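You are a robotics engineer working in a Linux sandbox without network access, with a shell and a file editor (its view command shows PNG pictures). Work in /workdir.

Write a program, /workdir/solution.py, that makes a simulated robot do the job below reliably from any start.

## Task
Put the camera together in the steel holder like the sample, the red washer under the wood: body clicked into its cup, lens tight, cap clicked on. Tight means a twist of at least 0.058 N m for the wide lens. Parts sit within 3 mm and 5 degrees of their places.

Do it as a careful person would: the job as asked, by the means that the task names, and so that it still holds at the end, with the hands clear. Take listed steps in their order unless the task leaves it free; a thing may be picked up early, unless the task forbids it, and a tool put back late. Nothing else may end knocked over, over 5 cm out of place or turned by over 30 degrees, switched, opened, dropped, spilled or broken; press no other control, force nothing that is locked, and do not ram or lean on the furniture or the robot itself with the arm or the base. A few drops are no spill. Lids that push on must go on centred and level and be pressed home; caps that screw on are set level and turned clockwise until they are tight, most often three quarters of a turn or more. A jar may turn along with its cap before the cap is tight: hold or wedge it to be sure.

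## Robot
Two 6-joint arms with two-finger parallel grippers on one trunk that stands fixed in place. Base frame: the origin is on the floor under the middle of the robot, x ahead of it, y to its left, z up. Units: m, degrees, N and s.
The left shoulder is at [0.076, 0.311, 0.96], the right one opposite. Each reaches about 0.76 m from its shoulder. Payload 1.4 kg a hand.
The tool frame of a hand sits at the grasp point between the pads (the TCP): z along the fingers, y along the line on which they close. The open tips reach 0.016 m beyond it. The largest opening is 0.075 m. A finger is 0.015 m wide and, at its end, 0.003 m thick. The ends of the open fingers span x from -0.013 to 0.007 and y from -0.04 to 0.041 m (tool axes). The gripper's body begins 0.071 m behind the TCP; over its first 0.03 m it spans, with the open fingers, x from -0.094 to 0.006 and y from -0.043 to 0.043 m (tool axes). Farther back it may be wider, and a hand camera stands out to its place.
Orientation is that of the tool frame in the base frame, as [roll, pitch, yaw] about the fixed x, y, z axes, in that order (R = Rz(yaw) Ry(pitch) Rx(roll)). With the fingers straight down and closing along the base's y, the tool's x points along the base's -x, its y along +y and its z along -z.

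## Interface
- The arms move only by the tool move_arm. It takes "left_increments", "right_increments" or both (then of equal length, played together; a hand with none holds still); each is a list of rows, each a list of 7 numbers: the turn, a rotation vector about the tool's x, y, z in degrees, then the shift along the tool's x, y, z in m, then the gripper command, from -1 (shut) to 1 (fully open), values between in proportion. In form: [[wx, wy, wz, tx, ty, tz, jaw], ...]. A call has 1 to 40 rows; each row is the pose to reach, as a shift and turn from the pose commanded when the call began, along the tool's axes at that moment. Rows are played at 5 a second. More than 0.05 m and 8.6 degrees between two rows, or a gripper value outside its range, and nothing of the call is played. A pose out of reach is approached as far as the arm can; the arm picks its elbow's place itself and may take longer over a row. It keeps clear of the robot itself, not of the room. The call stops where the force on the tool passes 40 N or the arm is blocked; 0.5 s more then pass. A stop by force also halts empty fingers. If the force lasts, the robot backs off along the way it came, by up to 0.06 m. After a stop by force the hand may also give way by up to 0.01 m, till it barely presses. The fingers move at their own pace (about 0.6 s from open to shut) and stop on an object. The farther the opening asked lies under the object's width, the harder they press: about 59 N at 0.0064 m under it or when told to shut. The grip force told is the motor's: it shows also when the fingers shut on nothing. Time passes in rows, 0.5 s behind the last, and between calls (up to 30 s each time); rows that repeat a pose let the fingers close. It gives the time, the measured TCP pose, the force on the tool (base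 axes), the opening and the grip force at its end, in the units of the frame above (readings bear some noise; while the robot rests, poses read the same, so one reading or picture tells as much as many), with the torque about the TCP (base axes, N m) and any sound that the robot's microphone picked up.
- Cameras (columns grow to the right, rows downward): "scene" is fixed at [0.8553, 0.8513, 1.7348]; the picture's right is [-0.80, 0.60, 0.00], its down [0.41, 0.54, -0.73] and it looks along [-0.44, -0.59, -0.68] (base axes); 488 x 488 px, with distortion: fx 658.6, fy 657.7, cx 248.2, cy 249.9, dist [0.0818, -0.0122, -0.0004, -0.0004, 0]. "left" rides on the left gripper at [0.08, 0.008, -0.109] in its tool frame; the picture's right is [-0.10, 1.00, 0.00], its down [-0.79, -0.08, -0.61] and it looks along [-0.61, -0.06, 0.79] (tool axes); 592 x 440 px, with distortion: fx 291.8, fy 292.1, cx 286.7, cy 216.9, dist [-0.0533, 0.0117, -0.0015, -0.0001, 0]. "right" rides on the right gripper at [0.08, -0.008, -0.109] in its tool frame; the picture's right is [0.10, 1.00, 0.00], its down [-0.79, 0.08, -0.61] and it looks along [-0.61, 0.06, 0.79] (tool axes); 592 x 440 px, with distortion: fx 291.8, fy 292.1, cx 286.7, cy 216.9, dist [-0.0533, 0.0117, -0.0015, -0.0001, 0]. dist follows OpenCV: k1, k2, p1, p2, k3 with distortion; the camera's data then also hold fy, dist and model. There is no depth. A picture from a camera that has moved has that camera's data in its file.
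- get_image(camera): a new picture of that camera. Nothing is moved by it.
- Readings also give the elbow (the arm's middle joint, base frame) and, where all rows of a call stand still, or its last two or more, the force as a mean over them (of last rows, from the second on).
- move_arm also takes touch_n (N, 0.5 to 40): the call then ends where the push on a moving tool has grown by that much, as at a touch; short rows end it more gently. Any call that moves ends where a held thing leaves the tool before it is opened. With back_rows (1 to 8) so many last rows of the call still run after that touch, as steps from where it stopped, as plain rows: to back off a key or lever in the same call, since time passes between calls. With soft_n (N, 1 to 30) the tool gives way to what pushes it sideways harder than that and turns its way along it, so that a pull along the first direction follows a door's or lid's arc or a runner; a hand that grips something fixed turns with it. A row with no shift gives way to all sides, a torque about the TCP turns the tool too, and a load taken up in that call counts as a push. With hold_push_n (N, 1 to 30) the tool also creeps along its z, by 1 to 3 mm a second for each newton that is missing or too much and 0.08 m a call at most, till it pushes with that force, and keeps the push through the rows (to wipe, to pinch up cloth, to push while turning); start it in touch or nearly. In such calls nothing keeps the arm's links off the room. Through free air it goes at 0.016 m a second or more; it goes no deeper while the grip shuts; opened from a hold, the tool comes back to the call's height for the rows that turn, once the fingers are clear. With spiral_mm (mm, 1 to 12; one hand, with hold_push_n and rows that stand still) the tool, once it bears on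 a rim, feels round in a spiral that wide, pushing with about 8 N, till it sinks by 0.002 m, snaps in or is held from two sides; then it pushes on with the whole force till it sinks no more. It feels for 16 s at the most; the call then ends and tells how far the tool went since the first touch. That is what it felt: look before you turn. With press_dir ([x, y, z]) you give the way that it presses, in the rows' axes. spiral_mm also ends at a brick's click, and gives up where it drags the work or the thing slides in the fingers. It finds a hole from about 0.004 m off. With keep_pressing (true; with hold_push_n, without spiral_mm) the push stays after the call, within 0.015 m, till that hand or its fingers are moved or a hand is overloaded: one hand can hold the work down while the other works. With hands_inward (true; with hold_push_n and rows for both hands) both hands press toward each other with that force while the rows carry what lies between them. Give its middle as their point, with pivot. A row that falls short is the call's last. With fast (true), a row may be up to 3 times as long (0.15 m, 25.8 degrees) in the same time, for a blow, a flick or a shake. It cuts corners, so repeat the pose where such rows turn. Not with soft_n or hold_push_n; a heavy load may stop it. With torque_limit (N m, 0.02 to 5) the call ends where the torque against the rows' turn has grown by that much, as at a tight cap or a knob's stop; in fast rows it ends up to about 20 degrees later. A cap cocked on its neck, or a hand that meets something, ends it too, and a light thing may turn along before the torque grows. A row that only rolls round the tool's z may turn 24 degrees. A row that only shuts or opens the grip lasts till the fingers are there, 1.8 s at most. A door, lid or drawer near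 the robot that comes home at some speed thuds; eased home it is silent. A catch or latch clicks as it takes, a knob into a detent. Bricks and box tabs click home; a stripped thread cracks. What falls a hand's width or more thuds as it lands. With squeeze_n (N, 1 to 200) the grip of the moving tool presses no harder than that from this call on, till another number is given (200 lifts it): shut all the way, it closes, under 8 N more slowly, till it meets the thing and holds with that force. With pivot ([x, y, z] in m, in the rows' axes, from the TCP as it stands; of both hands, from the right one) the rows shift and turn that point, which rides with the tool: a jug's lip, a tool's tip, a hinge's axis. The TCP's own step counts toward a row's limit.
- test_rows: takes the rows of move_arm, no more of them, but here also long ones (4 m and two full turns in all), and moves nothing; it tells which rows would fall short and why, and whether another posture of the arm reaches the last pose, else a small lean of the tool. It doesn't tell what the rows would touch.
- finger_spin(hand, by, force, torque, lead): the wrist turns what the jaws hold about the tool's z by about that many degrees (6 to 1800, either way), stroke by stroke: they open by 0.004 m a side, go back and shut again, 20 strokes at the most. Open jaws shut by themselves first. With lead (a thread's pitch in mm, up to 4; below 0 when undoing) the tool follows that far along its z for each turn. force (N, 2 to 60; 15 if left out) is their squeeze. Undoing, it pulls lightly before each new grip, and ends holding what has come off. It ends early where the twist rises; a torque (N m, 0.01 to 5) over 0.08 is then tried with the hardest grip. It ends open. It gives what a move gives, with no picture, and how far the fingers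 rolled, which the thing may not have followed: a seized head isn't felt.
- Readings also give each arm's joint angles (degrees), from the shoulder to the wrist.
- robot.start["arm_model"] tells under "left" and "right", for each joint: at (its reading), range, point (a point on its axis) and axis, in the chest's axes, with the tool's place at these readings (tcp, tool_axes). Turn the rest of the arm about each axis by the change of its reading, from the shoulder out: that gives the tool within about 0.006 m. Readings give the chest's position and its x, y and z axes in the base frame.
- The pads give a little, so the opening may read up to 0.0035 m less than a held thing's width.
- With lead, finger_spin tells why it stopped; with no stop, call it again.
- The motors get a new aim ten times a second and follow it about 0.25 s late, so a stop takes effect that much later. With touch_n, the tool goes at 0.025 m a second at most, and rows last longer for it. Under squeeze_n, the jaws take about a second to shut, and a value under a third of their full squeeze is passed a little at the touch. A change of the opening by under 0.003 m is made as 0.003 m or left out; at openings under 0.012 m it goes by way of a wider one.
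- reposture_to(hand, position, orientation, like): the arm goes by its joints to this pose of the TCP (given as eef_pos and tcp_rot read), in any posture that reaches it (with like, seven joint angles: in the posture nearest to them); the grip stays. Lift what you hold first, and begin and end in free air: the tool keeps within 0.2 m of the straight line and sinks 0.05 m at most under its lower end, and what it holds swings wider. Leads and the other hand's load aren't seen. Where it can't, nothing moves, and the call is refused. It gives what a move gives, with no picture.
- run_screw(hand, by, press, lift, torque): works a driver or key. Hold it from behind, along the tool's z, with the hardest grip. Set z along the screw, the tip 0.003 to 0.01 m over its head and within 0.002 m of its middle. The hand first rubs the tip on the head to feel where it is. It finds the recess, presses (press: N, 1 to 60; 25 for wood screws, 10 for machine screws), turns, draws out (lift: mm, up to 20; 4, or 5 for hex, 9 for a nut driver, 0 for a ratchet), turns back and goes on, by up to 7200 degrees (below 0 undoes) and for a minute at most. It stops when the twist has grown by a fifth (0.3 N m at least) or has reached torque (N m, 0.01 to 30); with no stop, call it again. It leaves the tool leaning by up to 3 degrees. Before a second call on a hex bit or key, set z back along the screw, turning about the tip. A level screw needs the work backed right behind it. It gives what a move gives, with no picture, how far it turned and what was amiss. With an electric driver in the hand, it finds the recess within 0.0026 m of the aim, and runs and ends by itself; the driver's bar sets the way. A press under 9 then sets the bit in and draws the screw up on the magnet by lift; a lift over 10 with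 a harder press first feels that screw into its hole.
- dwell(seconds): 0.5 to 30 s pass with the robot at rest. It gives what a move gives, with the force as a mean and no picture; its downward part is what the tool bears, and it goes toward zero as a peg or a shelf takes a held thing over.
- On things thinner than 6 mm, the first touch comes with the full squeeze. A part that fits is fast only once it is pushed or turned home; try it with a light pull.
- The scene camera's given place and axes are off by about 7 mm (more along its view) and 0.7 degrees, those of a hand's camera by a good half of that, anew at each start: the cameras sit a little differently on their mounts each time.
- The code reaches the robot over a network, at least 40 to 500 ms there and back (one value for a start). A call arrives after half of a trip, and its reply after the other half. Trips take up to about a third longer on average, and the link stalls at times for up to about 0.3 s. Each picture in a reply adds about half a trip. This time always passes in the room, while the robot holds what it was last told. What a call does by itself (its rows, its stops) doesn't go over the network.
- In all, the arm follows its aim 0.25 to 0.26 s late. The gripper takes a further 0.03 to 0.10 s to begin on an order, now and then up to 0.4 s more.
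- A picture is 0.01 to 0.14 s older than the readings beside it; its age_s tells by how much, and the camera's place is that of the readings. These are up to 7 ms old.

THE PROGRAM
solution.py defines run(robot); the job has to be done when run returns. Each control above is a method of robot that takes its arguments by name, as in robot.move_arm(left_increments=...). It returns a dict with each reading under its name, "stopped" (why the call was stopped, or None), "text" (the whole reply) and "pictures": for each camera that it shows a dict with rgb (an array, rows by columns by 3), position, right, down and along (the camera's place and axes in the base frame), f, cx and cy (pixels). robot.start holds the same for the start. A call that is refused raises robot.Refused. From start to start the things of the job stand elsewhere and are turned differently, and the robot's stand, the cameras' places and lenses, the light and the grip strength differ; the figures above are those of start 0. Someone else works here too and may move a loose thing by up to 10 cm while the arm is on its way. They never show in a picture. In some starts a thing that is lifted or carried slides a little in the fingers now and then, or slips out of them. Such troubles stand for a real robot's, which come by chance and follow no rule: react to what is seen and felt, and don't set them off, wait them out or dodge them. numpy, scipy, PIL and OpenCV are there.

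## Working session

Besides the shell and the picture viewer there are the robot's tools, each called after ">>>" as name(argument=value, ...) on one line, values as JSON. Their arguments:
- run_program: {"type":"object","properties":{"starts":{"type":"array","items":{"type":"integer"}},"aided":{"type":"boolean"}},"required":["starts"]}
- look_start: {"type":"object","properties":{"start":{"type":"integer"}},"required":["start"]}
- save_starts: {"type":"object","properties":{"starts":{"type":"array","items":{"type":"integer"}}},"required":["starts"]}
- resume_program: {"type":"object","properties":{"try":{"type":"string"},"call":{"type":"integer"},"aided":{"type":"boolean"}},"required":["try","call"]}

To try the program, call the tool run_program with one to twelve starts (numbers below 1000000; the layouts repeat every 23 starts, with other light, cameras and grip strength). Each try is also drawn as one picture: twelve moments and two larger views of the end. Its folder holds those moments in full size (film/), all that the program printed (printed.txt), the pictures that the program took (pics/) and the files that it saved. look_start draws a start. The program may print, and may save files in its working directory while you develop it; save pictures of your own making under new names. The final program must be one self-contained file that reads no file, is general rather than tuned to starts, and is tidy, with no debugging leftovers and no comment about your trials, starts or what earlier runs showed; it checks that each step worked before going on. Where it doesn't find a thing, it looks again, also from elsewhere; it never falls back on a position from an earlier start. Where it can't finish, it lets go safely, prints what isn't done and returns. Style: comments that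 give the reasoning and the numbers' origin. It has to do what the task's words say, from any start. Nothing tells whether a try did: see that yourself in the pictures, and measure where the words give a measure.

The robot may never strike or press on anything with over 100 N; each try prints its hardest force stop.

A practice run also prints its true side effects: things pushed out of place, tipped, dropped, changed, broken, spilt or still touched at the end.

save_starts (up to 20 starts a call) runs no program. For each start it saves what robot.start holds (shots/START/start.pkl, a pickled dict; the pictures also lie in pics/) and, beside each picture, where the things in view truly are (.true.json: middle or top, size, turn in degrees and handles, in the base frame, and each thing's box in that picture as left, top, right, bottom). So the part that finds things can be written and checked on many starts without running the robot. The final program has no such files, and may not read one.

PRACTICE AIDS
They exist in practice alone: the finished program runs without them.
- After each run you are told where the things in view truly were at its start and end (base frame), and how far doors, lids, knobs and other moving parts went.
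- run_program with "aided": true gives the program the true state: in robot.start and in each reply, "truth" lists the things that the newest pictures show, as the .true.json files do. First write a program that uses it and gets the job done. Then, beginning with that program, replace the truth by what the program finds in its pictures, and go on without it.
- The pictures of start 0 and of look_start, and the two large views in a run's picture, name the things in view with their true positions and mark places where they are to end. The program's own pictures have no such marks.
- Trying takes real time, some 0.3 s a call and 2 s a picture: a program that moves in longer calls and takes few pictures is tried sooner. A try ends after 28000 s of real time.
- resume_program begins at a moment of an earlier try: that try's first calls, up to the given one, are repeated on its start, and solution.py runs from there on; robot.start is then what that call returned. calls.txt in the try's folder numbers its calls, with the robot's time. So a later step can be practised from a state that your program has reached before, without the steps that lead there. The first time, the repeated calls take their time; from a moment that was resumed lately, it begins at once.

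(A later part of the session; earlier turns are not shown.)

```bash
cd /workdir && cat src/d_world.py
```

```text
# ---------------------------------------------------------------- where everything is

def spread_of(shift, turn_degrees):
    """Covariance of a twist from its standard deviations in mm and degrees (one for all axes, or three)."""
    return np.diag(np.r_[np.ones(3) * shift * MM, np.ones(3) * turn_degrees * DEG] ** 2)


def about_point(rates, offset):
    """The same twists, taken about a point at offset from their origin."""
    return np.vstack([rates[:3] - cross_matrix(offset) @ rates[3:], rates[3:]])


class World:
    """One Kalman filter over the arms' errors, the cameras' mounts and the poses of all things. Each camera or
    thing hangs on a parent (None for the room), so that a part follows the hand or the holder that bears it."""

    # An arm's errors: six joint offsets and six passing joint errors (degrees), the wrist's droop when the hand
    # is level (degrees), a factor on the base joint's play, and a shift of the whole arm (m).
    ARM_MEAN = np.r_[0, -0.6, 0.3, 1.2, 0, 0, np.zeros(6), 0.8, 1, 0, 0, -2 * MM]
    PASSING = np.array([0.08, 0.1, 0.12, 0.2, 0.2, 0.2])
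    ARM_SPREAD = np.r_[0.5, 0.8, 1.0, 2.7, 1.8, 2.0, PASSING, 0.3, 0.4, np.full(3, 4 * MM)]
    # What one picture can't be trusted below, however many edge points agree: the shapes aren't exact.
    FLOOR = spread_of(0.15, 0.15)

    def __init__(self, robot, arms):
        self.robot, self.arms = robot, arms
        self.slot, size = {}, 0
        for name in [*arms, "scene", *(side + " camera" for side in arms), *SHAPES]:
            length = len(self.ARM_MEAN) if name in arms else 6
            self.slot[name], size = slice(size, size + length), size + length
        self.cov = np.zeros((size, size))
        self.state, self.parent, self.known_joints, self.whites = {}, {}, {}, {}
        # The hand's poses at which a step with the present part has failed.
        self.mishaps = []
        for side, arm in arms.items():
            # The joint offsets leave the TCP about true in the rest posture, which ties the shift to them.
            tie = np.eye(len(self.ARM_MEAN))
            tie[-3:, :6] = -joint_rates(arm.base, [0, 5, 95, 80, 0, 0])[:3]
            self.state[side] = tie @ self.ARM_MEAN
            self.cov[self.slot[side], self.slot[side]] = tie * self.ARM_SPREAD ** 2 @ tie.T
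            self.known_joints[side] = arm.joints
            mount = inverse(arm.read) @ Picture(robot.start["pictures"][side]).read
            self.put(side + " camera", side, mount, spread_of(4.5, 0.3), local=True)
        self.put("scene", None, Picture(robot.start["pictures"]["scene"]).read, spread_of(8, 0.7))

    def put(self, name, parent, where, spread, local=False):
        """Starts a thing afresh at a pose; spread is its covariance on the parent, in the parent's axes."""
        self.state[name] = where if local else inverse(self.pose(parent)) @ where
        self.parent[name] = parent
        self.cov[self.slot[name]] = self.cov[:, self.slot[name]] = 0
        self.doubt(name, spread)

    def doubt(self, name, spread):
        self.cov[self.slot[name], self.slot[name]] += spread

    def forget(self, name):
        self.state.pop(name, None)

    def things(self):
        return [name for name in SHAPES if name in self.state]

    def built(self):
        """The parts that sit in the holder."""
        return [name for name in SEATS if name in self.state and self.parent[name] == BEARERS[name]]

    def scene(self, without=()):
        poses = {name: self.pose(name) for name in self.things() if name not in without}
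        return [(name, solid, where @ solid.frame) for name, where in poses.items() for solid in SHAPES[name]]

    def joint_errors(self, side, joints):
        """The matrix that turns an arm's errors into true less read joint angles."""
        mix = np.hstack([np.eye(6), np.eye(6), np.zeros((6, 5))])
        mix[3, 12] = -np.sin((joints[1:4].sum() - 180) * DEG) * np.cos(joints[4] * DEG)
        mix[0, 13] = -self.arms[side].lag
        return mix

    def tool(self, side, joints):
        """Where the tool truly is at these joint readings."""
        errors = self.state[side]
        return chain(self.arms[side].base + errors[-3:], joints + self.joint_errors(side, joints) @ errors)[0]

    def postures(self, side, tools):
        """The joint readings at which the tool truly has these poses."""
        errors = self.state[side]
        true = solve_joints(self.arms[side].base + errors[-3:], tools)
        joints = true - errors[:6] - errors[6:12]
        joints[..., 3] += errors[12] * np.sin((joints[..., 1:4].sum(-1) - 180) * DEG) * np.cos(joints[..., 4] * DEG)
        joints[..., 0] += errors[13] * self.arms[side].lag
        return joints

    def pose(self, name):
        if name is None:
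            return np.eye(4)
        if name in self.arms:
            return self.tool(name, self.arms[name].joints)
        return self.pose(self.parent[name]) @ self.state[name]

    def rates(self, name):
        """The twist of a thing in the room for each of the filter's errors."""
        out = np.zeros((6, len(self.cov)))
        if name in self.arms:
            # Taken at the readings: rates that followed the estimate would feign knowledge of an arm at rest.
            arm = self.arms[name]
            out[:, self.slot[name]] = joint_rates(arm.base, arm.joints) @ self.joint_errors(name, arm.joints)
            out[:3, self.slot[name]][:, -3:] = np.eye(3)
        elif name is not None:
            axes = self.pose(self.parent[name])[:3, :3]
            out = about_point(self.rates(self.parent[name]), axes @ self.state[name][:3, 3])
            out[:, self.slot[name]] += np.kron(np.eye(2), axes)
        return out

    def relative_rates(self, name, other):
        return self.rates(name) - about_point(self.rates(other), self.pose(name)[:3, 3] - self.pose(other)[:3, 3])

    def corrected(self, state, errors):
        return {name: value + errors[self.slot[name]] if name in self.arms else twisted(value, errors[self.slot[name]])
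                for name, value in state.items()}

    def confine(self, name, other, point, axis, play):
        """Takes it as measured that a point of a thing lies within play of the other's middle, along one of its axes."""
        here, frame = self.pose(name), self.pose(other)
        lever = here[:3, :3] @ point
        row = frame[:3, axis] @ about_point(self.relative_rates(name, other), lever)[:3]
        gain = self.cov @ row / (row @ self.cov @ row + play ** 2 / 3)
        self.state = self.corrected(self.state, -gain * (frame[:3, axis] @ (here[:3, 3] + lever - frame[:3, 3])))
        self.cov = self.cov - np.outer(gain, row @ self.cov)

    def catch_up(self, side):
        """The passing joint errors fade into new ones as the joints move, within some ten degrees."""
        moved = np.abs(self.arms[side].joints - self.known_joints[side])
        self.known_joints[side] = self.arms[side].joints
        kept = np.exp(-(moved + 0.3 * moved.max()) / 10)
        rows = np.arange(len(self.cov))[self.slot[side]][6:12]
        self.state[side] = self.state[side] * np.r_[np.ones(6), kept, np.ones(5)]
        self.cov[rows] *= kept[:, None]
        self.cov[:, rows] *= kept
        self.cov[rows, rows] += (1 - kept ** 2) * self.PASSING ** 2

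    def picture(self, camera, data=None):
        """A new picture of "scene", "left" or "right"; it may be fitted as long as that arm hasn't moved."""
        picture = Picture(data or self.robot.get_image(camera=camera)["pictures"][camera])
        picture.camera = camera + " camera" if camera in self.arms else camera
        if camera in self.arms:
            for side in self.arms:
                self.catch_up(side)
            self.hide_grippers(picture)
        return picture

    def hide_grippers(self, picture):
        back = inverse(self.pose(picture.camera))
        picture.hidden = np.maximum(*(gripper_mask(picture, back @ self.pose(side), arm.width, side == self.parent[picture.camera])
                                      for side, arm in self.arms.items()))

    def outline(self, picture, names):
        camera = self.pose(picture.camera)
        if names[0] in self.arms:
            return FingerOutline(picture, camera, names[0], self.pose(names[0]), self.arms[names[0]].width)
        # Little shows of a part in the other hand, so its edges are sampled more closely.
        across = self.parent[names[0]] in self.arms and self.parent[names[0]] != self.parent[picture.camera]
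        return Outline(picture, camera, self.scene(), names, 2.0 if across else 3.5)

    def twist_rates(self, picture, outline, names):
        """Pixel shifts of the outline for the twists of the things against the camera: [point, axis, twist]."""
        rates = pixel_rates(picture, self.pose(picture.camera), outline.points)
        out = np.zeros((len(rates), 2, 6 * len(names)))
        for i, name in enumerate(names):
            own = outline.owner == name
            lever = outline.points[own] - self.pose(name)[:3, 3]
            out[own, :, 6 * i:6 * i + 6] = np.concatenate([rates[own], np.cross(lever[:, None], rates[own])], 2)
        return out

    def trials(self, picture, names, tries=3):
        """A few fits of some things' outlines to a picture, not yet adopted; none if they are out of sight."""
        outline = self.outline(picture, names)
        if len(outline.points) < 9:
            return []
        link = np.vstack([self.relative_rates(name, picture.camera) for name in names])
        spread = link @ self.cov @ link.T + np.kron(np.eye(len(names)), self.FLOOR)
        starts, stride = likely_twists(picture, outline, self.twist_rates(picture, outline, names), spread, tries)
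        if names[0] in SEATS:
            # A part's distance shows only in its apparent size, which errs alike in picture after picture.
            ray = self.pose(names[0])[:3, 3] - self.pose(picture.camera)[:3, 3]
            spread[:3, :3] += np.outer(ray, ray) * (1.5 * MM / np.ptp(HULLS[names[0]], axis=0).max()) ** 2
        prior = np.linalg.inv(spread)
        gain = self.cov @ link.T @ prior
        kept, fits = self.state, []
        for twist in starts:
            for sigma in [s for s in (6.0, 4.0, 2.5) if s < 1.3 * stride] + [1.5, 0.9, 0.7]:
                drawn = link @ gain @ twist
                self.state = self.corrected(kept, gain @ twist)
                outline = self.outline(picture, names)
                if len(outline.points) < 9:
                    break
                rates = np.einsum("ni,nim->nm", outline.normals, self.twist_rates(picture, outline, names))
                offsets, weights = outline.search(picture, int(2.5 * sigma + 1))
                for _ in range(3):
                    target, trust = matched(offsets, weights, rates @ (twist - drawn), sigma)
                    # Neighbouring points err alike, so each counts with twice its own scatter.
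                    weighted = rates.T * trust / (2 * sigma) ** 2
                    twist = np.linalg.solve(prior + weighted @ rates, weighted @ (target + rates @ drawn))
            else:
                learnt = spread - np.linalg.inv(prior + weighted @ rates)
                fits.append(SimpleNamespace(score=trust.sum() / (len(trust) + 10) - 0.002 * twist @ prior @ twist,
                                            state=self.corrected(kept, gain @ twist), cov=self.cov - gain @ learnt @ gain.T,
                                            outline=outline, trust=trust))
        self.state = kept
        return fits

    def adopt(self, fit):
        self.state, self.cov = fit.state, (fit.cov + fit.cov.T) / 2

    def fit(self, picture, names, least=0.3):
        """Fits things to a picture and adopts the result if enough of their outline lies on edges."""
        fit = max(self.trials(picture, names), key=lambda fit: fit.score, default=None)
        if fit is None or fit.score < least:
            return None
        self.adopt(fit)
        return fit
```

```bash
cd /workdir && cat src/e_find.py src/g_hand.py
```

```text
# ---------------------------------------------------------------- finding things

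def find_board(world, picture):
    """Looks for the white board on the brown table, anywhere in front of the robot. True if it is found."""
    cell, corner = 4 * MM, np.array([0.1, -0.75])
    x, y = np.meshgrid(corner[0] + cell * np.arange(225), corner[1] + cell * np.arange(375), indexing="ij")
    local = carry(inverse(world.pose(picture.camera)), np.c_[x.ravel(), y.ravel(), np.full(x.size, BOARD_HEIGHT)])
    colour = picture.sample(picture.project(local).reshape(*x.shape, 2))
    # Red less blue, over brightness: about 0 on the board and 0.6 on the table.
    brown = np.clip(colour[..., 1] / (colour[..., 0] + 20) / 0.2 - 1.2, -1, 1) * picture.shows(local).reshape(x.shape)
    u, v = np.meshgrid(*2 * [cell * np.arange(-88, 89)], indexing="ij")
    seeds = []
    for yaw in range(-21, 22, 3):
        inside = np.abs(np.stack([u, v], -1) @ about_z(yaw)[:2, :2]) - SHAPES["board"][0].high[:2]
        rim = np.sign(inside.max(-1)) * (np.abs(inside.max(-1)) < 16 * MM)
        match = cv2.matchTemplate(brown.astype(np.float32), rim.astype(np.float32), cv2.TM_CCORR)
        at = corner + cell * (np.array(np.unravel_index(match.argmax(), match.shape)) + 88)
        seeds.append((match.max(), pose([*at, BOARD_HEIGHT], about_z(yaw))))
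    world.put("board", None, max(seeds, key=lambda seed: seed[0])[1], spread_of([20, 20, 1], [0.1, 0.1, 2.5]))
    for name, (x, y) in FIXTURES.items():
        world.put(name, "board", pose([x * MM, y * MM, 0]), spread_of([2, 2, 0.1], [0.05, 0.05, 1]), local=True)
    if world.fit(picture, ["board", *FIXTURES], 0.35):
        return True
    for name in ("board", *FIXTURES):
        world.forget(name)
    return False


# The paints' colours against the board's white, as logarithms of brightness, red over blue and green over both:
# mean and scatter of pixels sampled from hand and scene pictures under several lights.
TINTS = {"dark": [(-1.5, 0, -0.03), (0.38, 0.2, 0.1)], "white": [(-0.25, -0.02, 0), (0.33, 0.12, 0.05)],
         "table": [(-0.55, 0.64, 0.04), (0.3, 0.14, 0.045)], "wood": [(-1.1, 0.78, -0.045), (0.33, 0.15, 0.045)],
         "blue": [(-0.85, -1.15, -0.08), (0.5, 0.33, 0.12)], "red": [(-1.1, 1.4, -0.6), (0.5, 0.35, 0.2)],
         "brass": [(-0.45, 1.2, 0.32), (0.6, 0.3, 0.13)]}
# Paints of known things that could pass for a part's paint, in the shade at least.
LOOKALIKES = {"dark": ("dark", "black", "steel"), "wood": ("wood", "pale"), "brass": ("brass", "pale"),
              "blue": ("blue",), "red": ("red",)}

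# How far a first match may be off (mm, degrees), for a part that lies level and for one tipped over an edge.
LYING, TIPPED = spread_of([4, 4, 0.5], [1, 1, 10]), spread_of([4, 4, 2], [6, 6, 10])


def paint_shares(world, picture):
    """For each paint, how likely each pixel is to show it."""
    if picture.shares is None:
        camera, scene = world.pose(picture.camera), world.scene()
        points = carry(world.pose("board"), [(x, y, 0) for x in np.arange(-0.11, 0.12, 0.01) for y in np.arange(-0.28, 0.29, 0.01)])
        points = points[picture.shows(carry(inverse(camera), points))]
        bare = [scene[i][1].paint == "white" for i in cast(scene, camera[:3, 3], unit(points - camera[:3, 3]))[1]]
        if sum(bare) > 40 or picture.camera not in world.whites:
            u, v = np.round(picture.project(carry(inverse(camera), points[bare]))).astype(int).T
            colours = picture.rgb[v, u] if sum(bare) > 40 else picture.rgb.reshape(-1, 3)
            world.whites[picture.camera] = np.median(colours[colours.sum(1) >= np.median(colours.sum(1))], axis=0)
        smooth = cv2.GaussianBlur(picture.rgb.astype(np.float32), (0, 0), 0.9)
        tint = (np.log((smooth + 8) / (world.whites[picture.camera] + 8)) @ OPPONENT.T).astype(np.float32)
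        # Black holes count as dark, and glare as white.
        tint[..., 0] = np.clip(tint[..., 0], -1.6, 0)
        odds = {paint: np.exp(-0.5 * (((tint - np.float32(mean)) / np.float32(scatter)) ** 2).sum(2)) / float(np.prod(scatter))
                for paint, (mean, scatter) in TINTS.items()}
        total = sum(odds.values()) + 0.02
        picture.shares = {paint: value / total for paint, value in odds.items()}
    return picture.shares


def likeness(world, picture, name):
    """How well the colours bear out a part's pose: the share of its paint where it should show, less the share
    close around it. Also gives how much of the part is in sight, and how much of its surroundings."""
    camera, paint = world.pose(picture.camera), SHAPES[name][0].paint
    local = carry(inverse(camera) @ world.pose(name), HULLS[name])
    if not picture.shows(local).any() or local[:, 2].min() < 0.02:
        return 0, 0, 0
    low, high = picture.project(local).min(0), picture.project(local).max(0)
    step = max(np.sqrt(np.prod(high - low)) / 36, 1)
    pixels = np.stack(np.meshgrid(*[np.arange(a - 5 * step, b + 5 * step, step) for a, b in zip(low, high)]), -1)
    local, shape, scene = picture.rays(pixels.reshape(-1, 2)), pixels.shape[:2], world.scene()
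    rays, shown = local @ camera[:3, :3].T, picture.shows(local).reshape(shape)
    whole = (cast([entry for entry in scene if entry[0] == name], camera[:3, 3], rays)[1] >= 0).reshape(shape)
    first = cast(scene, camera[:3, 3], rays)[1].reshape(shape)
    seen = shown & (np.array([entry[0] for entry in scene] + [""])[first] == name)
    paints = np.array([entry[1].paint for entry in scene] + ["table"])[first]
    near, far = (cv2.dilate(whole.astype(np.uint8), np.ones((size, size), np.uint8)) > 0 for size in (3, 9))
    inside, around = seen & (paints != "steel"), shown & far & ~near & ~np.isin(paints, LOOKALIKES[paint])
    shares = paint_shares(world, picture)
    own = picture.sample(pixels, shares[paint])
    # Wood where the board should be gives away the wood's own hole, which looks much like the lens.
    odd = np.maximum(own, picture.sample(pixels, shares["wood"]) * (paints == "white"))
    fit = own[inside].sum() / (inside.sum() + 3) - odd[around].sum() / (around.sum() + 3)
    return fit, seen.sum() / (whole.sum() + 1), shown[far & ~near].sum() / ((far & ~near).sum() + 1)


def judged(world, picture, name, tries=2):
    """A part's fit to a picture, not yet adopted, with the sum of what edges and colours say for it as its worth:
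    1.2 to 1.7 for a part in plain view, and under 0.9 for most false matches."""
    fits, before = world.trials(picture, [name], tries), world.state
    for fit in fits:
        world.state = fit.state
        colour, fit.in_sight, fit.framed = likeness(world, picture, name)
        fit.worth = fit.score + colour
    world.state = before
    return max(fits, key=lambda fit: fit.worth, default=SimpleNamespace(worth=0, score=0, in_sight=0, framed=0))


def best_of(world, picture, name, parent, starts, whole):
    """Tries a part at some poses on a parent, each with its spread and a bonus, and gives the best match.
    With whole, a part that is cut off by the picture's edge or the gripper counts less: it could be any length."""
    best = SimpleNamespace(worth=0)
    for where, spread, bonus in starts:
        world.put(name, parent, where, spread, local=True)
        fit = judged(world, picture, name)
        worth = fit.worth + bonus - whole * (2 * max(0.9 - fit.framed, 0) + max(0.7 - fit.in_sight, 0))
        if fit.score and worth > best.worth:
            best = SimpleNamespace(worth=worth, where=fit.state[name], spread=spread)
        world.forget(name)
    return best


def settled(name, where):
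    """How a part that is set down level at where (board's frame) may come to rest: on the board, tipped over its
    edge or on the table beside it. Near the bounds between these, both ways are given."""
    hull, half, drop = carry(where, HULLS[name]), SHAPES["board"][0].high[:2], BOARD_HEIGHT - TABLE_HEIGHT
    axis = np.argmax(np.abs(hull[:, :2].mean(0)) - half)
    outward = np.eye(3)[axis] * np.sign(hull[:, axis].mean())
    beyond, edge = hull @ outward - half[axis], half[axis] * outward
    ways = [where] if beyond.mean() < 6 * MM else []
    if beyond.min() > -8 * MM:
        ways.append(shifted(where, -drop * UP))
    if beyond.mean() > -6 * MM and beyond.min() < 0:
        tips = [pose(edge, turn(np.cross(UP, outward) * angle * DEG)) @ pose(-edge) for angle in range(1, 31)]
        ways.append(next((tip for tip in tips if carry(tip, hull)[:, 2].min() < -drop), tips[-1]) @ where)
    return ways


def guesses(world, picture, name):
    """Poses on the board (best first) at which a part's silhouette covers a patch of its paint."""
    paint, board = SHAPES[name][0].paint, world.pose("board")
    view = inverse(world.pose(picture.camera)) @ board
    eye = inverse(view)[:3, 3]

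    def silhouette(canvas, point_sets, corner=0):
        for points in point_sets:
            if (carry(view, points)[:, 2] > 0.02).all():
                pixels = picture.project(carry(view, points)) - corner
                cv2.fillConvexPoly(canvas, cv2.convexHull(np.round(8 * pixels).astype(np.int32)), 1, shift=3)
        return canvas

    def spot(pixel, height):
        ray = picture.rays(pixel)[0] @ view[:3, :3]
        return eye + ray * (height - eye[2]) / min(ray[2], -0.05)

    known = [carry(inverse(board) @ frame, solid.hull) for _, solid, frame in world.scene([name]) if solid.paint in LOOKALIKES[paint]]
    blind = cv2.dilate(silhouette(picture.hidden.copy(), known), np.ones((5, 5), np.uint8)) > 0
    evidence = np.where(blind, 0, 2 * paint_shares(world, picture)[paint] - 1).astype(np.float32)
    patches = cv2.morphologyEx((evidence > 0).astype(np.uint8), cv2.MORPH_OPEN, np.ones((3, 3), np.uint8))
    _, _, boxes, middles = cv2.connectedComponentsWithStats(patches)
    found, reach = [], np.linalg.norm(np.ptp(HULLS[name], axis=0))
    for (x, y, width, height, area), middle in zip(boxes[1:], middles[1:]):
        place = spot(middle, 10 * MM)
        scale = picture.focal[0] / np.linalg.norm(place - eye)
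        # Parts lie on the board or, when moved or let fall, up to some 12 cm beside it.
        # From beyond 0.45 m the smaller ones are under 20 px wide, too few to tell how they lie.
        if (np.abs(place[:2]) > [0.25, 0.43]).any() or area < 0.04 * (reach * scale) ** 2 or np.linalg.norm(place - eye) > 0.45:
            continue
        size = int(reach * scale * 0.8) + 6
        window = np.pad(evidence, size)[y:y + height + 2 * size + 1, x:x + width + 2 * size + 1]
        for rest, cost in resting_poses(name):
            centre = carry(rest, HULLS[name]).mean(0)
            where = shifted(rest, spot(middle, centre[2]) - centre)
            inside = silhouette(np.zeros((2 * size + 1,) * 2, np.uint8),
                                [carry(where @ solid.frame, solid.hull) for solid in SHAPES[name]], middle - size)
            around = cv2.dilate(inside, np.ones((2 * int(3 * MM * scale) + 3,) * 2, np.uint8)) - inside
            match = cv2.matchTemplate(window, np.float32(inside / (inside.sum() + 1) - around / (around.sum() + 1)), cv2.TM_CCORR)
            best = np.array(np.unravel_index(match.argmax(), match.shape))[::-1] + [x, y]
            found.append((match.max() / 2 - 0.02 * cost, shifted(rest, spot(best, centre[2]) - centre)))
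    return [where for match, where in sorted(found, key=lambda f: -f[0]) if match > 0.25]


def best_match(world, picture, name):
    starts, tried = [], []
    for guess in guesses(world, picture, name):
        hull = carry(guess, HULLS[name])
        if len(tried) < 4 and all(np.linalg.norm(hull[:, None] - other, axis=2).min(1).max() > 9 * MM for other in tried):
            tried.append(hull)
            for where in settled(name, guess):
                level = where[2, :3] @ guess[2, :3] > 0.9999
                starts.append((where, LYING if level else TIPPED, 0.05 * level))
            # One view can't tell a ring on its post from one lying just behind it, which the post rules out.
            if name in POSTS and np.linalg.norm(guess[:2, 3] - np.array(POSTS[name]) * MM) < 25 * MM:
                starts.append((pose(np.array([*POSTS[name], POST_HEIGHT]) * MM), spread_of([1.5, 1.5, 0.5], [1, 1, 1]), 0.3))
    return best_of(world, picture, name, "board", starts, whole=True)


def search(world, picture, names, least):
    """Looks for loose parts in a picture and adds those found to the world. The dark parts resemble each other,
    so the best match is always taken first, and its pixels are then spoken for."""
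    missing, best = list(names), {}
    while missing:
        best.update({name: best_match(world, picture, name) for name in missing if name not in best})
        name = max(missing, key=lambda n: best[n].worth)
        if best[name].worth < least:
            return
        world.put(name, "board", best[name].where, best[name].spread, local=True)
        world.fit(picture, [name])
        missing.remove(name)
        best = {other: match for other, match in best.items()
                if name != "wood" and SHAPES[other][0].paint != SHAPES[name][0].paint}


def review(world, picture, names, least=1.15):
    """Corrects the loose parts that are in plain view, and looks anew for those that aren't where they were."""
    for name in [name for name in names if name in world.state]:
        if likeness(world, picture, name)[1] > 0.7:
            world.doubt(name, spread_of([1.5, 1.5, 0.2], [0.5, 0.5, 2]))
            fit = judged(world, picture, name)
            if fit.worth > 0.9:
                world.adopt(fit)
            elif fit.worth < 0.7:
                world.forget(name)
    search(world, picture, [name for name in names if name not in world.state], least)


def cup_is_reversed(world, picture):
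    """The cup's outline is the same both ways round, but its three white rings lie nearer to its closed end."""
    view = inverse(world.pose(picture.camera)) @ world.pose("cup")
    angles = (heading(inverse(view)[:3, 3]) + np.arange(-50, 51, 5)) * DEG
    heights, radius, length = np.arange(0, 35.6, 0.25), SHAPES["cup"][0].r, SHAPES["cup"][0].high[2] / MM
    points = carry(view, [(radius * np.cos(a), radius * np.sin(a), z * MM) for z in heights for a in angles])
    bright = np.log(picture.sample(picture.project(points).reshape(len(heights), -1, 2))[..., 0] + 8)
    ridge = bright - np.maximum(np.roll(bright, 7, 0), np.roll(bright, -7, 0))
    shown = picture.shows(points).reshape(ridge.shape)
    ridge = np.clip((ridge * shown).sum(1) / (shown.sum(1) + 1), 0, 0.1)
    same, other = (max(np.interp(rings + shift, heights, ridge).sum() for shift in np.arange(-1.5, 1.6, 0.25))
                   for rings in (CUP_RINGS, length - CUP_RINGS))
    return other - same


# ---------------------------------------------------------------- moving a hand among the things

class Hand:
    """An arm that moves by true poses, looks with its camera and knows what it holds."""

    # Metres a row (five rows a second): through free air, near things, and where parts meet.
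    BRISK, SLOW, CREEP = 30 * MM, 10 * MM, 3 * MM
    # Scatter of a small correction, by joint (degrees).
    SCATTER = np.array([0.1, 0.12, 0.12, 0.15, 0.18, 0.12])

    def __init__(self, world, side):
        self.world, self.side, self.arm = world, side, world.arms[side]
        self.rest = np.array([35.0 * SIDES[side], 5, 98, 77, 0, 0])
        self.held, self.held_width, self.parked = None, 0, False

    def pose(self):
        return self.world.pose(self.side)

    def move(self, way, pace, free=True, **options):
        """Follows postures. When the base joint reverses, its motor has to cross the play first."""
        way = np.array(way, float).reshape(-1, 6)
        swing = way[-1, 0] - self.arm.joints[0]
        if abs(swing) > 0.04:
            way[:, 0] += self.world.state[self.side][13] * (np.sign(swing) * self.arm.PLAY - self.arm.lag)
        self.parked = False
        stopped = self.arm.follow(way, pace, **options)
        if stopped:
            raise Lost(stopped)
        if free:
            self.arm.learn_band()

    def line(self, goal, pace, **options):
        start = self.pose()
        twist = twist_between(start, goal)
        tools = np.array([twisted(start, share * twist) for share in np.linspace(0, 1, 9)[1:]])
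        self.move(self.world.postures(self.side, tools), pace, **options)

    def shift(self, by, pace, **options):
        self.line(shifted(self.pose(), by), pace, **options)

    def travel(self, goal):
        """Goes to a posture on the lowest arc that keeps 15 mm from everything, less only near its two ends.
        Lifting by the shoulder alone is always in reach, and a part that slips out doesn't fall far."""
        start, share = self.arm.joints, np.linspace(0, 1, 50)
        other = next(side for side in SIDES if side != self.side)
        scene, best = obstacles(self.world, [self.held]) + arm_boxes(self.world, other), None
        for lift in (0, 2, 4, 6, 9, 12, 16, 21, 27):
            across = np.clip((share - 0.1) / 0.8, 0, 1) if lift else share
            way = start + np.outer(across, goal - start)
            way[:, 1] -= lift * np.sin(np.clip(np.minimum(share, 1 - share) / 0.25, 0, 1) * np.pi / 2)
            tools = np.array([self.world.tool(self.side, joints) for joints in way])
            gap = hand_gaps(scene, tools, self.arm.width)
            if self.held:
                hull = carry(self.world.state[self.held], HULLS[self.held])
                gap = np.minimum(gap, gaps(scene, hull @ tools[:, :3, :3].transpose(0, 2, 1) + tools[:, None, :3, 3], 0).min(1))
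            from_ends = [gap[end] + 0.25 * np.linalg.norm(tools[:, :3, 3] - tools[end, :3, 3], axis=1) for end in (0, -1)]
            lack = (np.minimum(np.minimum(*from_ends), 15 * MM) - gap).max()
            if best is None or lack < best[0]:
                best = lack, way
            if lack < 1 * MM:
                break
        self.move(best[1][1:], self.BRISK)

    def go(self, tool):
        self.travel(self.world.postures(self.side, tool))

    def park(self):
        if not self.parked:
            self.travel(self.rest)
            self.parked = True

    def arc(self, point):
        """How a point that rides with the tool moves for one degree of the shoulder."""
        return about_point(joint_rates(self.arm.base, self.arm.joints), point - self.arm.read[:3, 3])[:3, 1]

    def dip(self, point, depth):
        """Lowers a point by the shoulder alone: one joint's scatter lies along its arc and so can't spoil the aim."""
        self.move(self.arm.joints - np.eye(6)[1] * depth / self.arc(point)[2], self.CREEP, free=False)

    def rub(self, depth, radius):
        """Spirals out to a radius and back, led down by depth: a part that rests on a rim sinks where it fits."""
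        angles = np.linspace(0, 4 * np.pi, 33)
        radii = radius * np.minimum(np.minimum(angles, angles[::-1]) / np.pi, 1)
        way = self.world.postures(self.side, shifted(self.pose(), np.c_[radii * np.cos(angles), radii * np.sin(angles), -depth + 0 * angles]))
        way[:, 0] += np.sign(np.gradient(way[:, 0])) * self.arm.PLAY - self.arm.lag
        self.move(way, self.CREEP / 2, free=False)

    def settle(self, goal, point, tolerance, tries=6, along=UP):
        """Corrects the pose until a point that rides with the tool is within tolerance of where goal puts it.
        The distance along the way it is to go next, and angles (1 degree as 0.25 mm), count less, and not at all
        within the arm's own scatter. Every joint that stirs adds scatter, so few are used."""
        weights = np.diag(np.r_[1, 1, 0.25, np.full(3, 0.25 * MM / DEG)])
        weights[:2, 2] = -along[:2] / along[2]
        allowed = 0.25 * MM * np.array([0, 0, 1.3, 0.7, 0.7, 0.7])
        for _ in range(tries):
            lever = point - goal[:3, 3]
            error = weights @ about_point(twist_between(self.pose(), goal)[:, None], lever)[:, 0]
            if np.linalg.norm(np.maximum(np.abs(error) - allowed, 0)) < tolerance:
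                return
            rates = weights @ about_point(joint_rates(self.arm.base, self.arm.joints), lever)
            scatter = (self.SCATTER * np.linalg.norm(rates, axis=0)) ** 2
            choices = []
            for used in list(itertools.product((0, 1), repeat=6))[1:]:
                step = np.linalg.solve((rates * used).T @ (rates * used) + (0.1 * MM) ** 2 * np.eye(6), (rates * used).T @ error)
                choices.append((np.sum((error - rates @ step) ** 2) + 0.3 * scatter @ used, step))
            self.move(self.arm.joints + min(choices, key=lambda c: c[0])[1], self.CREEP)

    def fingers(self, opening, **options):
        self.arm.set_fingers(min(opening, OPEN), **options)

    def holds(self):
        """Whether the fingers still press on the part they took."""
        return self.held is not None and abs(self.arm.width - self.held_width) < 4 * MM and self.arm.squeeze > 2

    def backed(self, tool):
        """A pose drawn back by 40 mm, or by more if something would still stand between the fingers."""
        tools = shifted(tool, np.outer([0.04, 0.055, 0.07, 0.085, 0.1], way_back(tool)))
        clear = hand_gaps(obstacles(self.world), tools, 0) > 4 * MM
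        return tools[np.argmax(clear & (leeway(self.world.postures(self.side, tools)) > -3))]

    def draw_back(self):
        self.line(self.backed(self.pose()), self.SLOW, free=False)
        self.resync()

    def resync(self):
        if self.arm.adrift:
            self.arm.jump(self.arm.joints + self.arm.band.mean(0))

    def look(self):
        """A picture, with the camera's pose corrected by the things whose places are well known."""
        world = self.world
        picture = world.picture(self.side)
        if not self.held and self.arm.width > 0.036:
            world.fit(picture, [self.side], 0.45)
        world.fit(picture, ["board", *FIXTURES, *world.built()])
        world.hide_grippers(picture)
        return picture
```

```bash
cd /workdir && cat src/f_plan.py
```

```text
# ---------------------------------------------------------------- where the hand can be

def hand_balls():
    """The hand as balls in tool axes (mm): x, y, z, radius, and the share of the opening by which y grows."""
    balls = []
    for z, thickness, far in [(15.3, 3, -4.5), (10, 3.3, -10), (2.5, 5, -16.5), (-8, 7, -25), (-19, 10, -35),
                              (-30, 14.5, -45), (-42, 19.5, -59), (-53, 26, -78), (-61, 26, -95)]:
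        for x in np.linspace(5.8, far, int((6 - far) / 14) + 2):
            balls += [(x, side * y, z, 0, side / 2) for side in (-1, 1) for y in (0, thickness)]
    fingers = len(balls)
    # The gripper's body with its corners, its motor, the wrist, and the camera on its stalk.
    balls += [(x, y, -86, 16, 0) for x in (-79, -56, -33, -10) for y in (-30, -10, 10, 30)]
    balls += [(x, y, -71, 0, 0) for x in (-94, 6) for y in (-45, -15, 15, 45)]
    balls += [(-44, 0, -125, 32, 0), (-44, 0, -166, 42, 0), (20, 0, -127, 12, 0), (50, 0, -118, 12, 0)]
    balls += [(80, y, -109, 19, 0) for y in (-8, 8)]
    balls = np.array(balls, float)
    return balls[:, :3] * MM, balls[:, 3] * MM, balls[:, 4], fingers


HAND_POINTS, HAND_RADII, HAND_SPREAD, FINGER_BALLS = hand_balls()
# Desk things that I don't model stand beyond the board's far edge and ends: the hand keeps 45 mm over the table there.
BEYOND_BOARD = [Solid("table", -8, 37, hx=150, hy=600, at=(290, 0)), Solid("table", -8, 80, hx=100, hy=600, at=(350, 0)),
                Solid("table", -8, 37, hx=300, hy=100, at=(150, 490)), Solid("table", -8, 37, hx=300, hy=100, at=(150, -490))]


def hand_points(tools, openings):
    local = HAND_POINTS + np.multiply.outer(np.broadcast_to(openings, len(tools)), np.outer(HAND_SPREAD, [0, 1, 0]))
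    return local @ tools[:, :3, :3].transpose(0, 2, 1) + tools[:, None, :3, 3]


def gaps(scene, points, radii, most=20 * MM):
    """Gap from each ball (points[pose, ball]) to the nearest solid, up to most."""
    flat, radii = points.reshape(-1, 3), np.broadcast_to(radii, points.shape[:2]).ravel()
    out = np.full(len(flat), most)
    for _, solid, frame in scene:
        corners = carry(frame, solid.corners)
        near = np.flatnonzero(flat[:, 2] - radii < corners[:, 2].max() + most)
        reach = (radii[near] + most)[:, None]
        near = near[((flat[near] > corners.min(0) - reach) & (flat[near] < corners.max(0) + reach)).all(1)]
        out[near] = np.minimum(out[near], solid.distance(carry(inverse(frame), flat[near])) - radii[near])
    return out.reshape(points.shape[:2])


def obstacles(world, without=()):
    board = world.pose("board")
    table = Solid("table", -50, -8, hx=900, hy=900)
    return world.scene(without) + [("table", solid, board @ solid.frame) for solid in BEYOND_BOARD + [table]]


def arm_boxes(world, side):
    """Rough boxes round a hand with its wrist, its camera and its forearm, for the other hand to keep clear of."""
    boxes = [Solid("dark", -230, 16, hx=52, hy=60, at=(-44, 0)), Solid("dark", -135, -85, hx=50, hy=28, at=(50, 0))]
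    arm = world.arms[side]
    forearm = pose(chain(arm.base, arm.joints)[1][2], about_z(arm.joints[0]) @ about_y(arm.joints[1:3].sum()))
    return ([(side, solid, world.pose(side) @ solid.frame) for solid in boxes]
            + [(side, Solid("dark", -40, 285, hx=65, hy=40), forearm @ pose([-FOREARM[2] / 2, 0, 0]))])


def hand_gaps(scene, tools, openings, most=20 * MM):
    """The least gap round the hand at each pose. Fingertips may come close to what a part lies on."""
    points = hand_points(tools, openings)
    floor = [entry for entry in scene if entry[1].paint in ("white", "table")]
    bonus = np.where(np.arange(len(HAND_RADII)) < FINGER_BALLS, 5 * MM, 0)
    return np.minimum(gaps([entry for entry in scene if entry[1].paint not in ("white", "table")], points, HAND_RADII, most),
                      gaps(floor, points, HAND_RADII - bonus, most)).min(1)


def way_back(tools):
    """The direction in which open fingers leave a part: up and a little back, within the pads' planes."""
    closing = tools[..., :3, 1]
    return unit(UP - closing * closing[..., 2:] - 0.4 * tools[..., :3, 2])


# ---------------------------------------------------------------- grips
# The middle of the pad's end (tool axes). Whatever the lean, the finger's lowest corner is about 7 mm under it.
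PAD_END = np.array([0.5, 0, 10]) * MM
PAD_MIDDLE = np.array([-2, 0, 7]) * MM
ROUND = pose(np.zeros(3), spins(2, np.arange(0, 360, 7.5)))
HALF_TURN = pose(np.zeros(3), spins(2, [0, 180]))
SYMMETRY = {name: HALF_TURN if name in ("body", "wood") else ROUND for name in SEATS}


def list_grips(name):
    """The ways to hold a part: the tool's pose on it, the width between the pads and a cost for a poorer hold."""
    grips = []

    def add(point, axes, width, cost, pad=PAD_END):
        grips.append((pose(np.array(point) * MM - axes @ pad, axes), width * MM, cost))

    if name == "body":
        # Round the barrel, or round the plug to get it away from a neighbour; the thread is too thin to hold it by.
        # Either way the pads keep 2.5 mm from the flange.
        pad = np.array([(x, 0, z) for z in range(-14, 17, 2) for x in np.linspace(7, z * 0.85 - 18.5, 16)]) * MM
        for height, width, cost in [(46, 22, 0), (54, 22, 0.1), (12, 19.8, 1), (8, 19.8, 1.3)]:
            for towards, lean in itertools.product(range(-180, 0, 10), [*range(55, 145, 5), *range(-140, -50, 10)]):
                points = (pad - PAD_MIDDLE + [0, width / 2 * MM, 0]) @ leaning(towards, lean).T + height * MM * UP
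                if SHAPES[name][1].distance(points).min() > 2.5 * MM:
                    add((0, 0, height), leaning(towards, lean), width, cost, PAD_MIDDLE)
    elif name == "wood":
        # Across its width anywhere along it, or across its thickness well beside the hole.
        for angle in range(0, 360, 10):
            for along in (-40, -20, 0, 20, 40):
                add((0, along, 20), leaning(-90, angle), 50, (along / 50) ** 2, PAD_MIDDLE)
            for along, flip in itertools.product((-38, 38), (-90, 90)):
                add((0, along, 17.5), spins(2, angle) @ spins(0, flip), 35, 0.5, PAD_MIDDLE)
    else:
        # Rings are best taken with the fingertips 3 mm past them, which a ring lying flat doesn't allow.
        heights = {"cup": [(27, 0), (32, 0.3), (12, 1.5)], "washer": [(4, 0), (7.3, 1)], "plate": [(4.5, 0), (7.3, 1)],
                   "lens": [(9, 0)], "cap": [(9, 0)]}[name]
        for (height, cost), lean in itertools.product(heights, range(-180, 180, 5) if name == "cup" else range(-30, 65, 5)):
            add((0, 0, height), leaning(0, lean), 2 * SHAPES[name][0].r / MM, cost)
    tools, widths, costs = map(np.array, zip(*grips))
    own = [(name, solid, solid.frame) for solid in SHAPES[name]]
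    free = gaps(own, hand_points(tools, widths)[:, FINGER_BALLS:], HAND_RADII[FINGER_BALLS:]).min(1) > 12 * MM
    return SimpleNamespace(tools=tools[free], widths=widths[free], costs=costs[free])


GRIPS = {name: list_grips(name) for name in SEATS}
# How much wider than the part the fingers stand when they come and when they leave.
COMING, LEAVING = 14 * MM, 7 * MM
# The narrow places on a part's way down, as the height of its origin and the play it has there (mm): the uprights'
# tops, the pocket's rim, the cup's mouth, the thread's end, the barrel's shoulder, the pins' tips, the lens's top.
GATES = {"cup": [(53, 0.85), (24.3, 0.6)], "body": [(53, 6), (47.5, 1), (29.7, 0.85)], "washer": [(104, 3.5), (87.5, 0.7)],
         "wood": [(104, 4), (87.5, 1.2), (74, 1.4)], "plate": [(104, 0.8)], "lens": [(104, 0.7)], "cap": [(113, 0.8)]}
TOPS = {name: gates[0][0] for name, gates in GATES.items()}
# How far above its seat a part is let go (mm). Fingers can't follow the plate down to the wood.
RELEASES = {"cup": 5, "body": 5, "washer": 9, "wood": 1, "plate": 6, "lens": 3, "cap": 4}


def some(grips, chosen):
    return SimpleNamespace(tools=grips.tools[chosen], widths=grips.widths[chosen], costs=grips.costs[chosen])


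def grip_costs(world, side, name, where, grips, rise, spare, scene=None):
    """For some grips, the cost of having the hand on a part that lies at where, with the tool's pose for each.
    The arm must also reach the pose raised by rise and the pose drawn back. Without a scene only reach counts."""
    tools = where @ SYMMETRY[name][:, None] @ grips.tools
    widths = np.broadcast_to(grips.widths, tools.shape[:2])
    # The fingers point no higher than level, the hand is over the table top, and the camera is ahead of
    # the robot's own bench, which ends at x = 0.17.
    lowest = (tools[..., 2, :3] @ HAND_POINTS[FINGER_BALLS:].T - HAND_RADII[FINGER_BALLS:]).min(-1) + tools[..., 2, 3]
    fine = (tools[..., 2, 2] < 0.15) & (lowest > TABLE_HEIGHT) & (tools[..., 0, :3] @ HAND_POINTS[-1] + tools[..., 0, 3] > 0.22)
    back = way_back(tools)
    room = leeway(world.postures(side, np.stack([shifted(tools[fine], by) for by in (0, 0.04 * back[fine], rise * UP)]))).min(0)
    cost = np.full(fine.shape, np.inf)
    cost[fine] = np.where(room > 2, (8 / np.maximum(room, 2)) ** 2, np.inf)
    fine = np.isfinite(cost)
    if scene is not None and fine.any():
        tried = [(tools[fine], widths[fine])] + [(shifted(tools[fine], far * back[fine]), widths[fine] + spare)
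                                                 for far in (0, 0.012, 0.025, 0.04)]
        gap = np.min([hand_gaps(scene, *each) for each in tried], 0)
        cost[fine] += np.where(gap > 1 * MM, (4 * MM / np.maximum(gap, 1 * MM)) ** 2, np.inf)
        # The camera should have the part in view as the hand comes in.
        eyes = (tools[fine] @ world.state[side + " camera"])[:, :3, 3] + 0.015 * back[fine]
        cost[fine] += 3 * (gaps(scene, np.linspace(eyes, tools[fine][:, :3, 3], 11, axis=1)[:, 1:8], 0).min(1) < 0)
    # What has gone wrong from one direction is tried from another, at least 20 degrees away.
    for mishap in world.mishaps:
        cost += 2 * ((np.linalg.norm(tools[..., :3, 3] - mishap[:3, 3], axis=-1) < 0.07)
                     & ((tools[..., :3, :3] * mishap[:3, :3]).sum((-1, -2)) > 1 + 2 * np.cos(20 * DEG)))
    best, columns = cost.argmin(0), np.arange(len(grips.widths))
    return cost[best, columns], tools[best, columns]


def free_places(world, name, scene):
    """Poses on the board where a part could be put down, at least 15 mm from all else and from the board's edge."""
    board, hull = world.pose("board"), HULLS[name]
    rests = resting_poses(name)
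    spots = [(x, y, 0) for x in np.arange(-0.09, 0.1, 0.03) for y in np.arange(-0.26, 0.27, 0.04)]
    places = np.array([shifted(where, spot) for where, _ in rests for spot in spots])
    costs = np.repeat([cost for _, cost in rests], len(spots))
    points = hull @ places[:, :3, :3].transpose(0, 2, 1) + places[:, None, :3, 3]
    others = [entry for entry in scene if entry[1].paint not in ("white", "table")]
    gap = gaps(others, carry(board, points), 0, 40 * MM).min(1)
    free = (np.abs(points[..., :2]) < [0.115, 0.29]).all((1, 2)) & (gap > 15 * MM)
    return board @ places[free], costs[free] + (15 * MM / gap[free]) ** 2


def plan_move(world, name, held_by=None, width=0, into_holder=True):
    """How to take a part, unless a hand holds it already, and where to bring it: into the holder if one grip
    serves at both ends, else to a place on the board from where a second grip, of either hand, does.
    None if there is no such way."""
    scene, here = obstacles(world, [name]), world.pose(name)
    goal = shifted(world.pose("holder") @ seat(name), RELEASES[name] * MM * UP)
    rise = (TOPS[name] + 8 - SEATS[name] - RELEASES[name]) * MM
    if held_by:
        grips = SimpleNamespace(tools=inverse(world.state[name])[None], widths=np.array([width]), costs=np.zeros(1))
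        takes = {held_by: (np.zeros(1), world.pose(held_by)[None])}
    else:
        grips = GRIPS[name]
        takes = {side: grip_costs(world, side, name, here, grips, 0.025, COMING, scene) for side in SIDES}

    def move(side, chosen, costs, tools, final):
        costs = costs + takes[side][0][chosen] + grips.costs[chosen]
        k = chosen[costs.argmin()]
        return SimpleNamespace(cost=costs.min(), side=side, grip=grips.tools[k], width=grips.widths[k], final=final,
                               take=takes[side][1][k], put=tools[costs.argmin()])

    def fitting(side, among):
        # Reach and room count double in the holder, where the fine work is done. The straighter the elbow,
        # the more the hand's height scatters: by 1 mm at 60 degrees of bend, by 2 to 3 mm at 35.
        costs, tools = grip_costs(world, side, name, goal, among, rise, LEAVING, scene)
        return 2 * costs + (35 / (world.postures(side, tools)[:, 2] - STRAIGHT_ELBOW + 3)) ** 2, tools

    def cheapest(costs):
        return np.argsort(costs)[:min(40, np.isfinite(costs).sum())]

    best = min((move(side, np.arange(len(grips.costs)), *fitting(side, grips), True) for side in takes), key=lambda m: m.cost)
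    best.cost = best.cost if into_holder else np.inf
    # Putting down and taking up again is a risk of its own.
    detour = 15 if held_by else 6
    if best.cost < detour + 2.5:
        return best
    first, second = {side: cheapest(takes[side][0] + grips.costs) for side in takes}, {}
    for side in SIDES:
        costs = fitting(side, GRIPS[name])[0] + GRIPS[name].costs
        second[side] = some(GRIPS[name], cheapest(costs)), costs[cheapest(costs)]

    def by_way_of(place, cost, among):
        onward = [(grip_costs(world, side, name, place, later, 0.025, COMING, among)[0] + costs).min()
                  for side, (later, costs) in second.items() if len(costs)]
        # A part in the hand has to be put down somewhere, even if no way on is known from there.
        cost += detour + min(onward + [100 if held_by else np.inf]) + 3 * np.linalg.norm(place[:2, 3] - here[:2, 3])
        moves = []
        for side, chosen in first.items():
            if len(chosen) and np.isfinite(cost):
                costs, tools = grip_costs(world, side, name, place, some(grips, chosen), 0.025, LEAVING, among)
                moves.append(move(side, chosen, cost + costs, tools, False))
        return min(moves, key=lambda m: m.cost, default=SimpleNamespace(cost=np.inf))

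    places, costs = free_places(world, name, scene)
    bounds = np.array([by_way_of(place, cost, None).cost for place, cost in zip(places, costs)])
    for tried, i in enumerate(np.argsort(bounds)[:300]):
        if bounds[i] >= best.cost or (tried > 40 and not best.final):
            break
        best = min(best, by_way_of(places[i], costs[i], scene), key=lambda m: m.cost)
    return best if np.isfinite(best.cost) else None


def view_pose(world, side, target, distance, slope, aside=0, others=()):
    """A reachable, free pose from which the camera sees target beside the fingers, about slope degrees from
    straight above and aside degrees round from the arm's own direction. None if there is none."""
    mount = world.state[side + " camera"]
    ray = mount[:3, :3] @ unit([0, -0.33, 1])
    towards, lean, stretch = (a.ravel() for a in np.meshgrid(np.arange(-70, 71, 10), np.arange(-10, 61, 5), [1, 1.15, 1.3, 1.5]))
    axes = leaning(heading(target - world.arms[side].base) + towards, lean)
    tools = pose(target - axes @ mount[:3, 3] - (axes @ ray) * (stretch * distance)[:, None], axes)
    room, gap = leeway(world.postures(side, tools)), hand_gaps(obstacles(world), tools, OPEN, 30 * MM)
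    gap = np.minimum(gap, hand_gaps(others, tools, OPEN, 50 * MM) - 20 * MM)
    cost = (((lean + 19 - slope) / 15) ** 2 + ((towards - aside) / 25) ** 2 + 6 * (stretch - 1)
            + (8 / np.maximum(room, 1)) ** 2 + (15 * MM / np.maximum(gap, 1 * MM)) ** 2)
    cost[(room < 3) | (gap < 12 * MM) | ((tools @ mount)[:, 0, 3] < 0.2)] = np.inf
    return tools[cost.argmin()] if np.isfinite(cost.min()) else None


def plan_strokes(world, name):
    """The holder is too far away for a hand to point straight down on it, so the lens is turned by swinging the
    leaning hand round it. Gives the side and the tool's poses in the holder for the widest clockwise swing."""
    holder, scene = world.pose("holder"), obstacles(world, [name, "lens", "plate"])
    best = SimpleNamespace(worth=-np.inf)
    for side, lean in itertools.product(SIDES, range(20, 75, 5)):
        axes = leaning(np.arange(120, -121, -5), lean)
        tools = pose(carry(seat("lens"), [0, 0, 9 * MM]) - axes @ PAD_END, axes)
        fine = leeway(world.postures(side, holder @ tools)) > 5
        if fine.any():
            fine[fine] = hand_gaps(scene, holder @ tools[fine], 0.04) > 4 * MM
            run = max(np.split(np.arange(len(fine)), np.flatnonzero(~fine)), key=len)[1:]
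            # Beyond 90 degrees a wider swing only brings the wrist nearer to its limits.
            run = run[max(len(run) - 19, 0) // 2:][:19]
            worth = len(run) - 0.1 * lean
            if worth > best.worth:
                best = SimpleNamespace(worth=worth, side=side, tools=tools[run])
    return best
```

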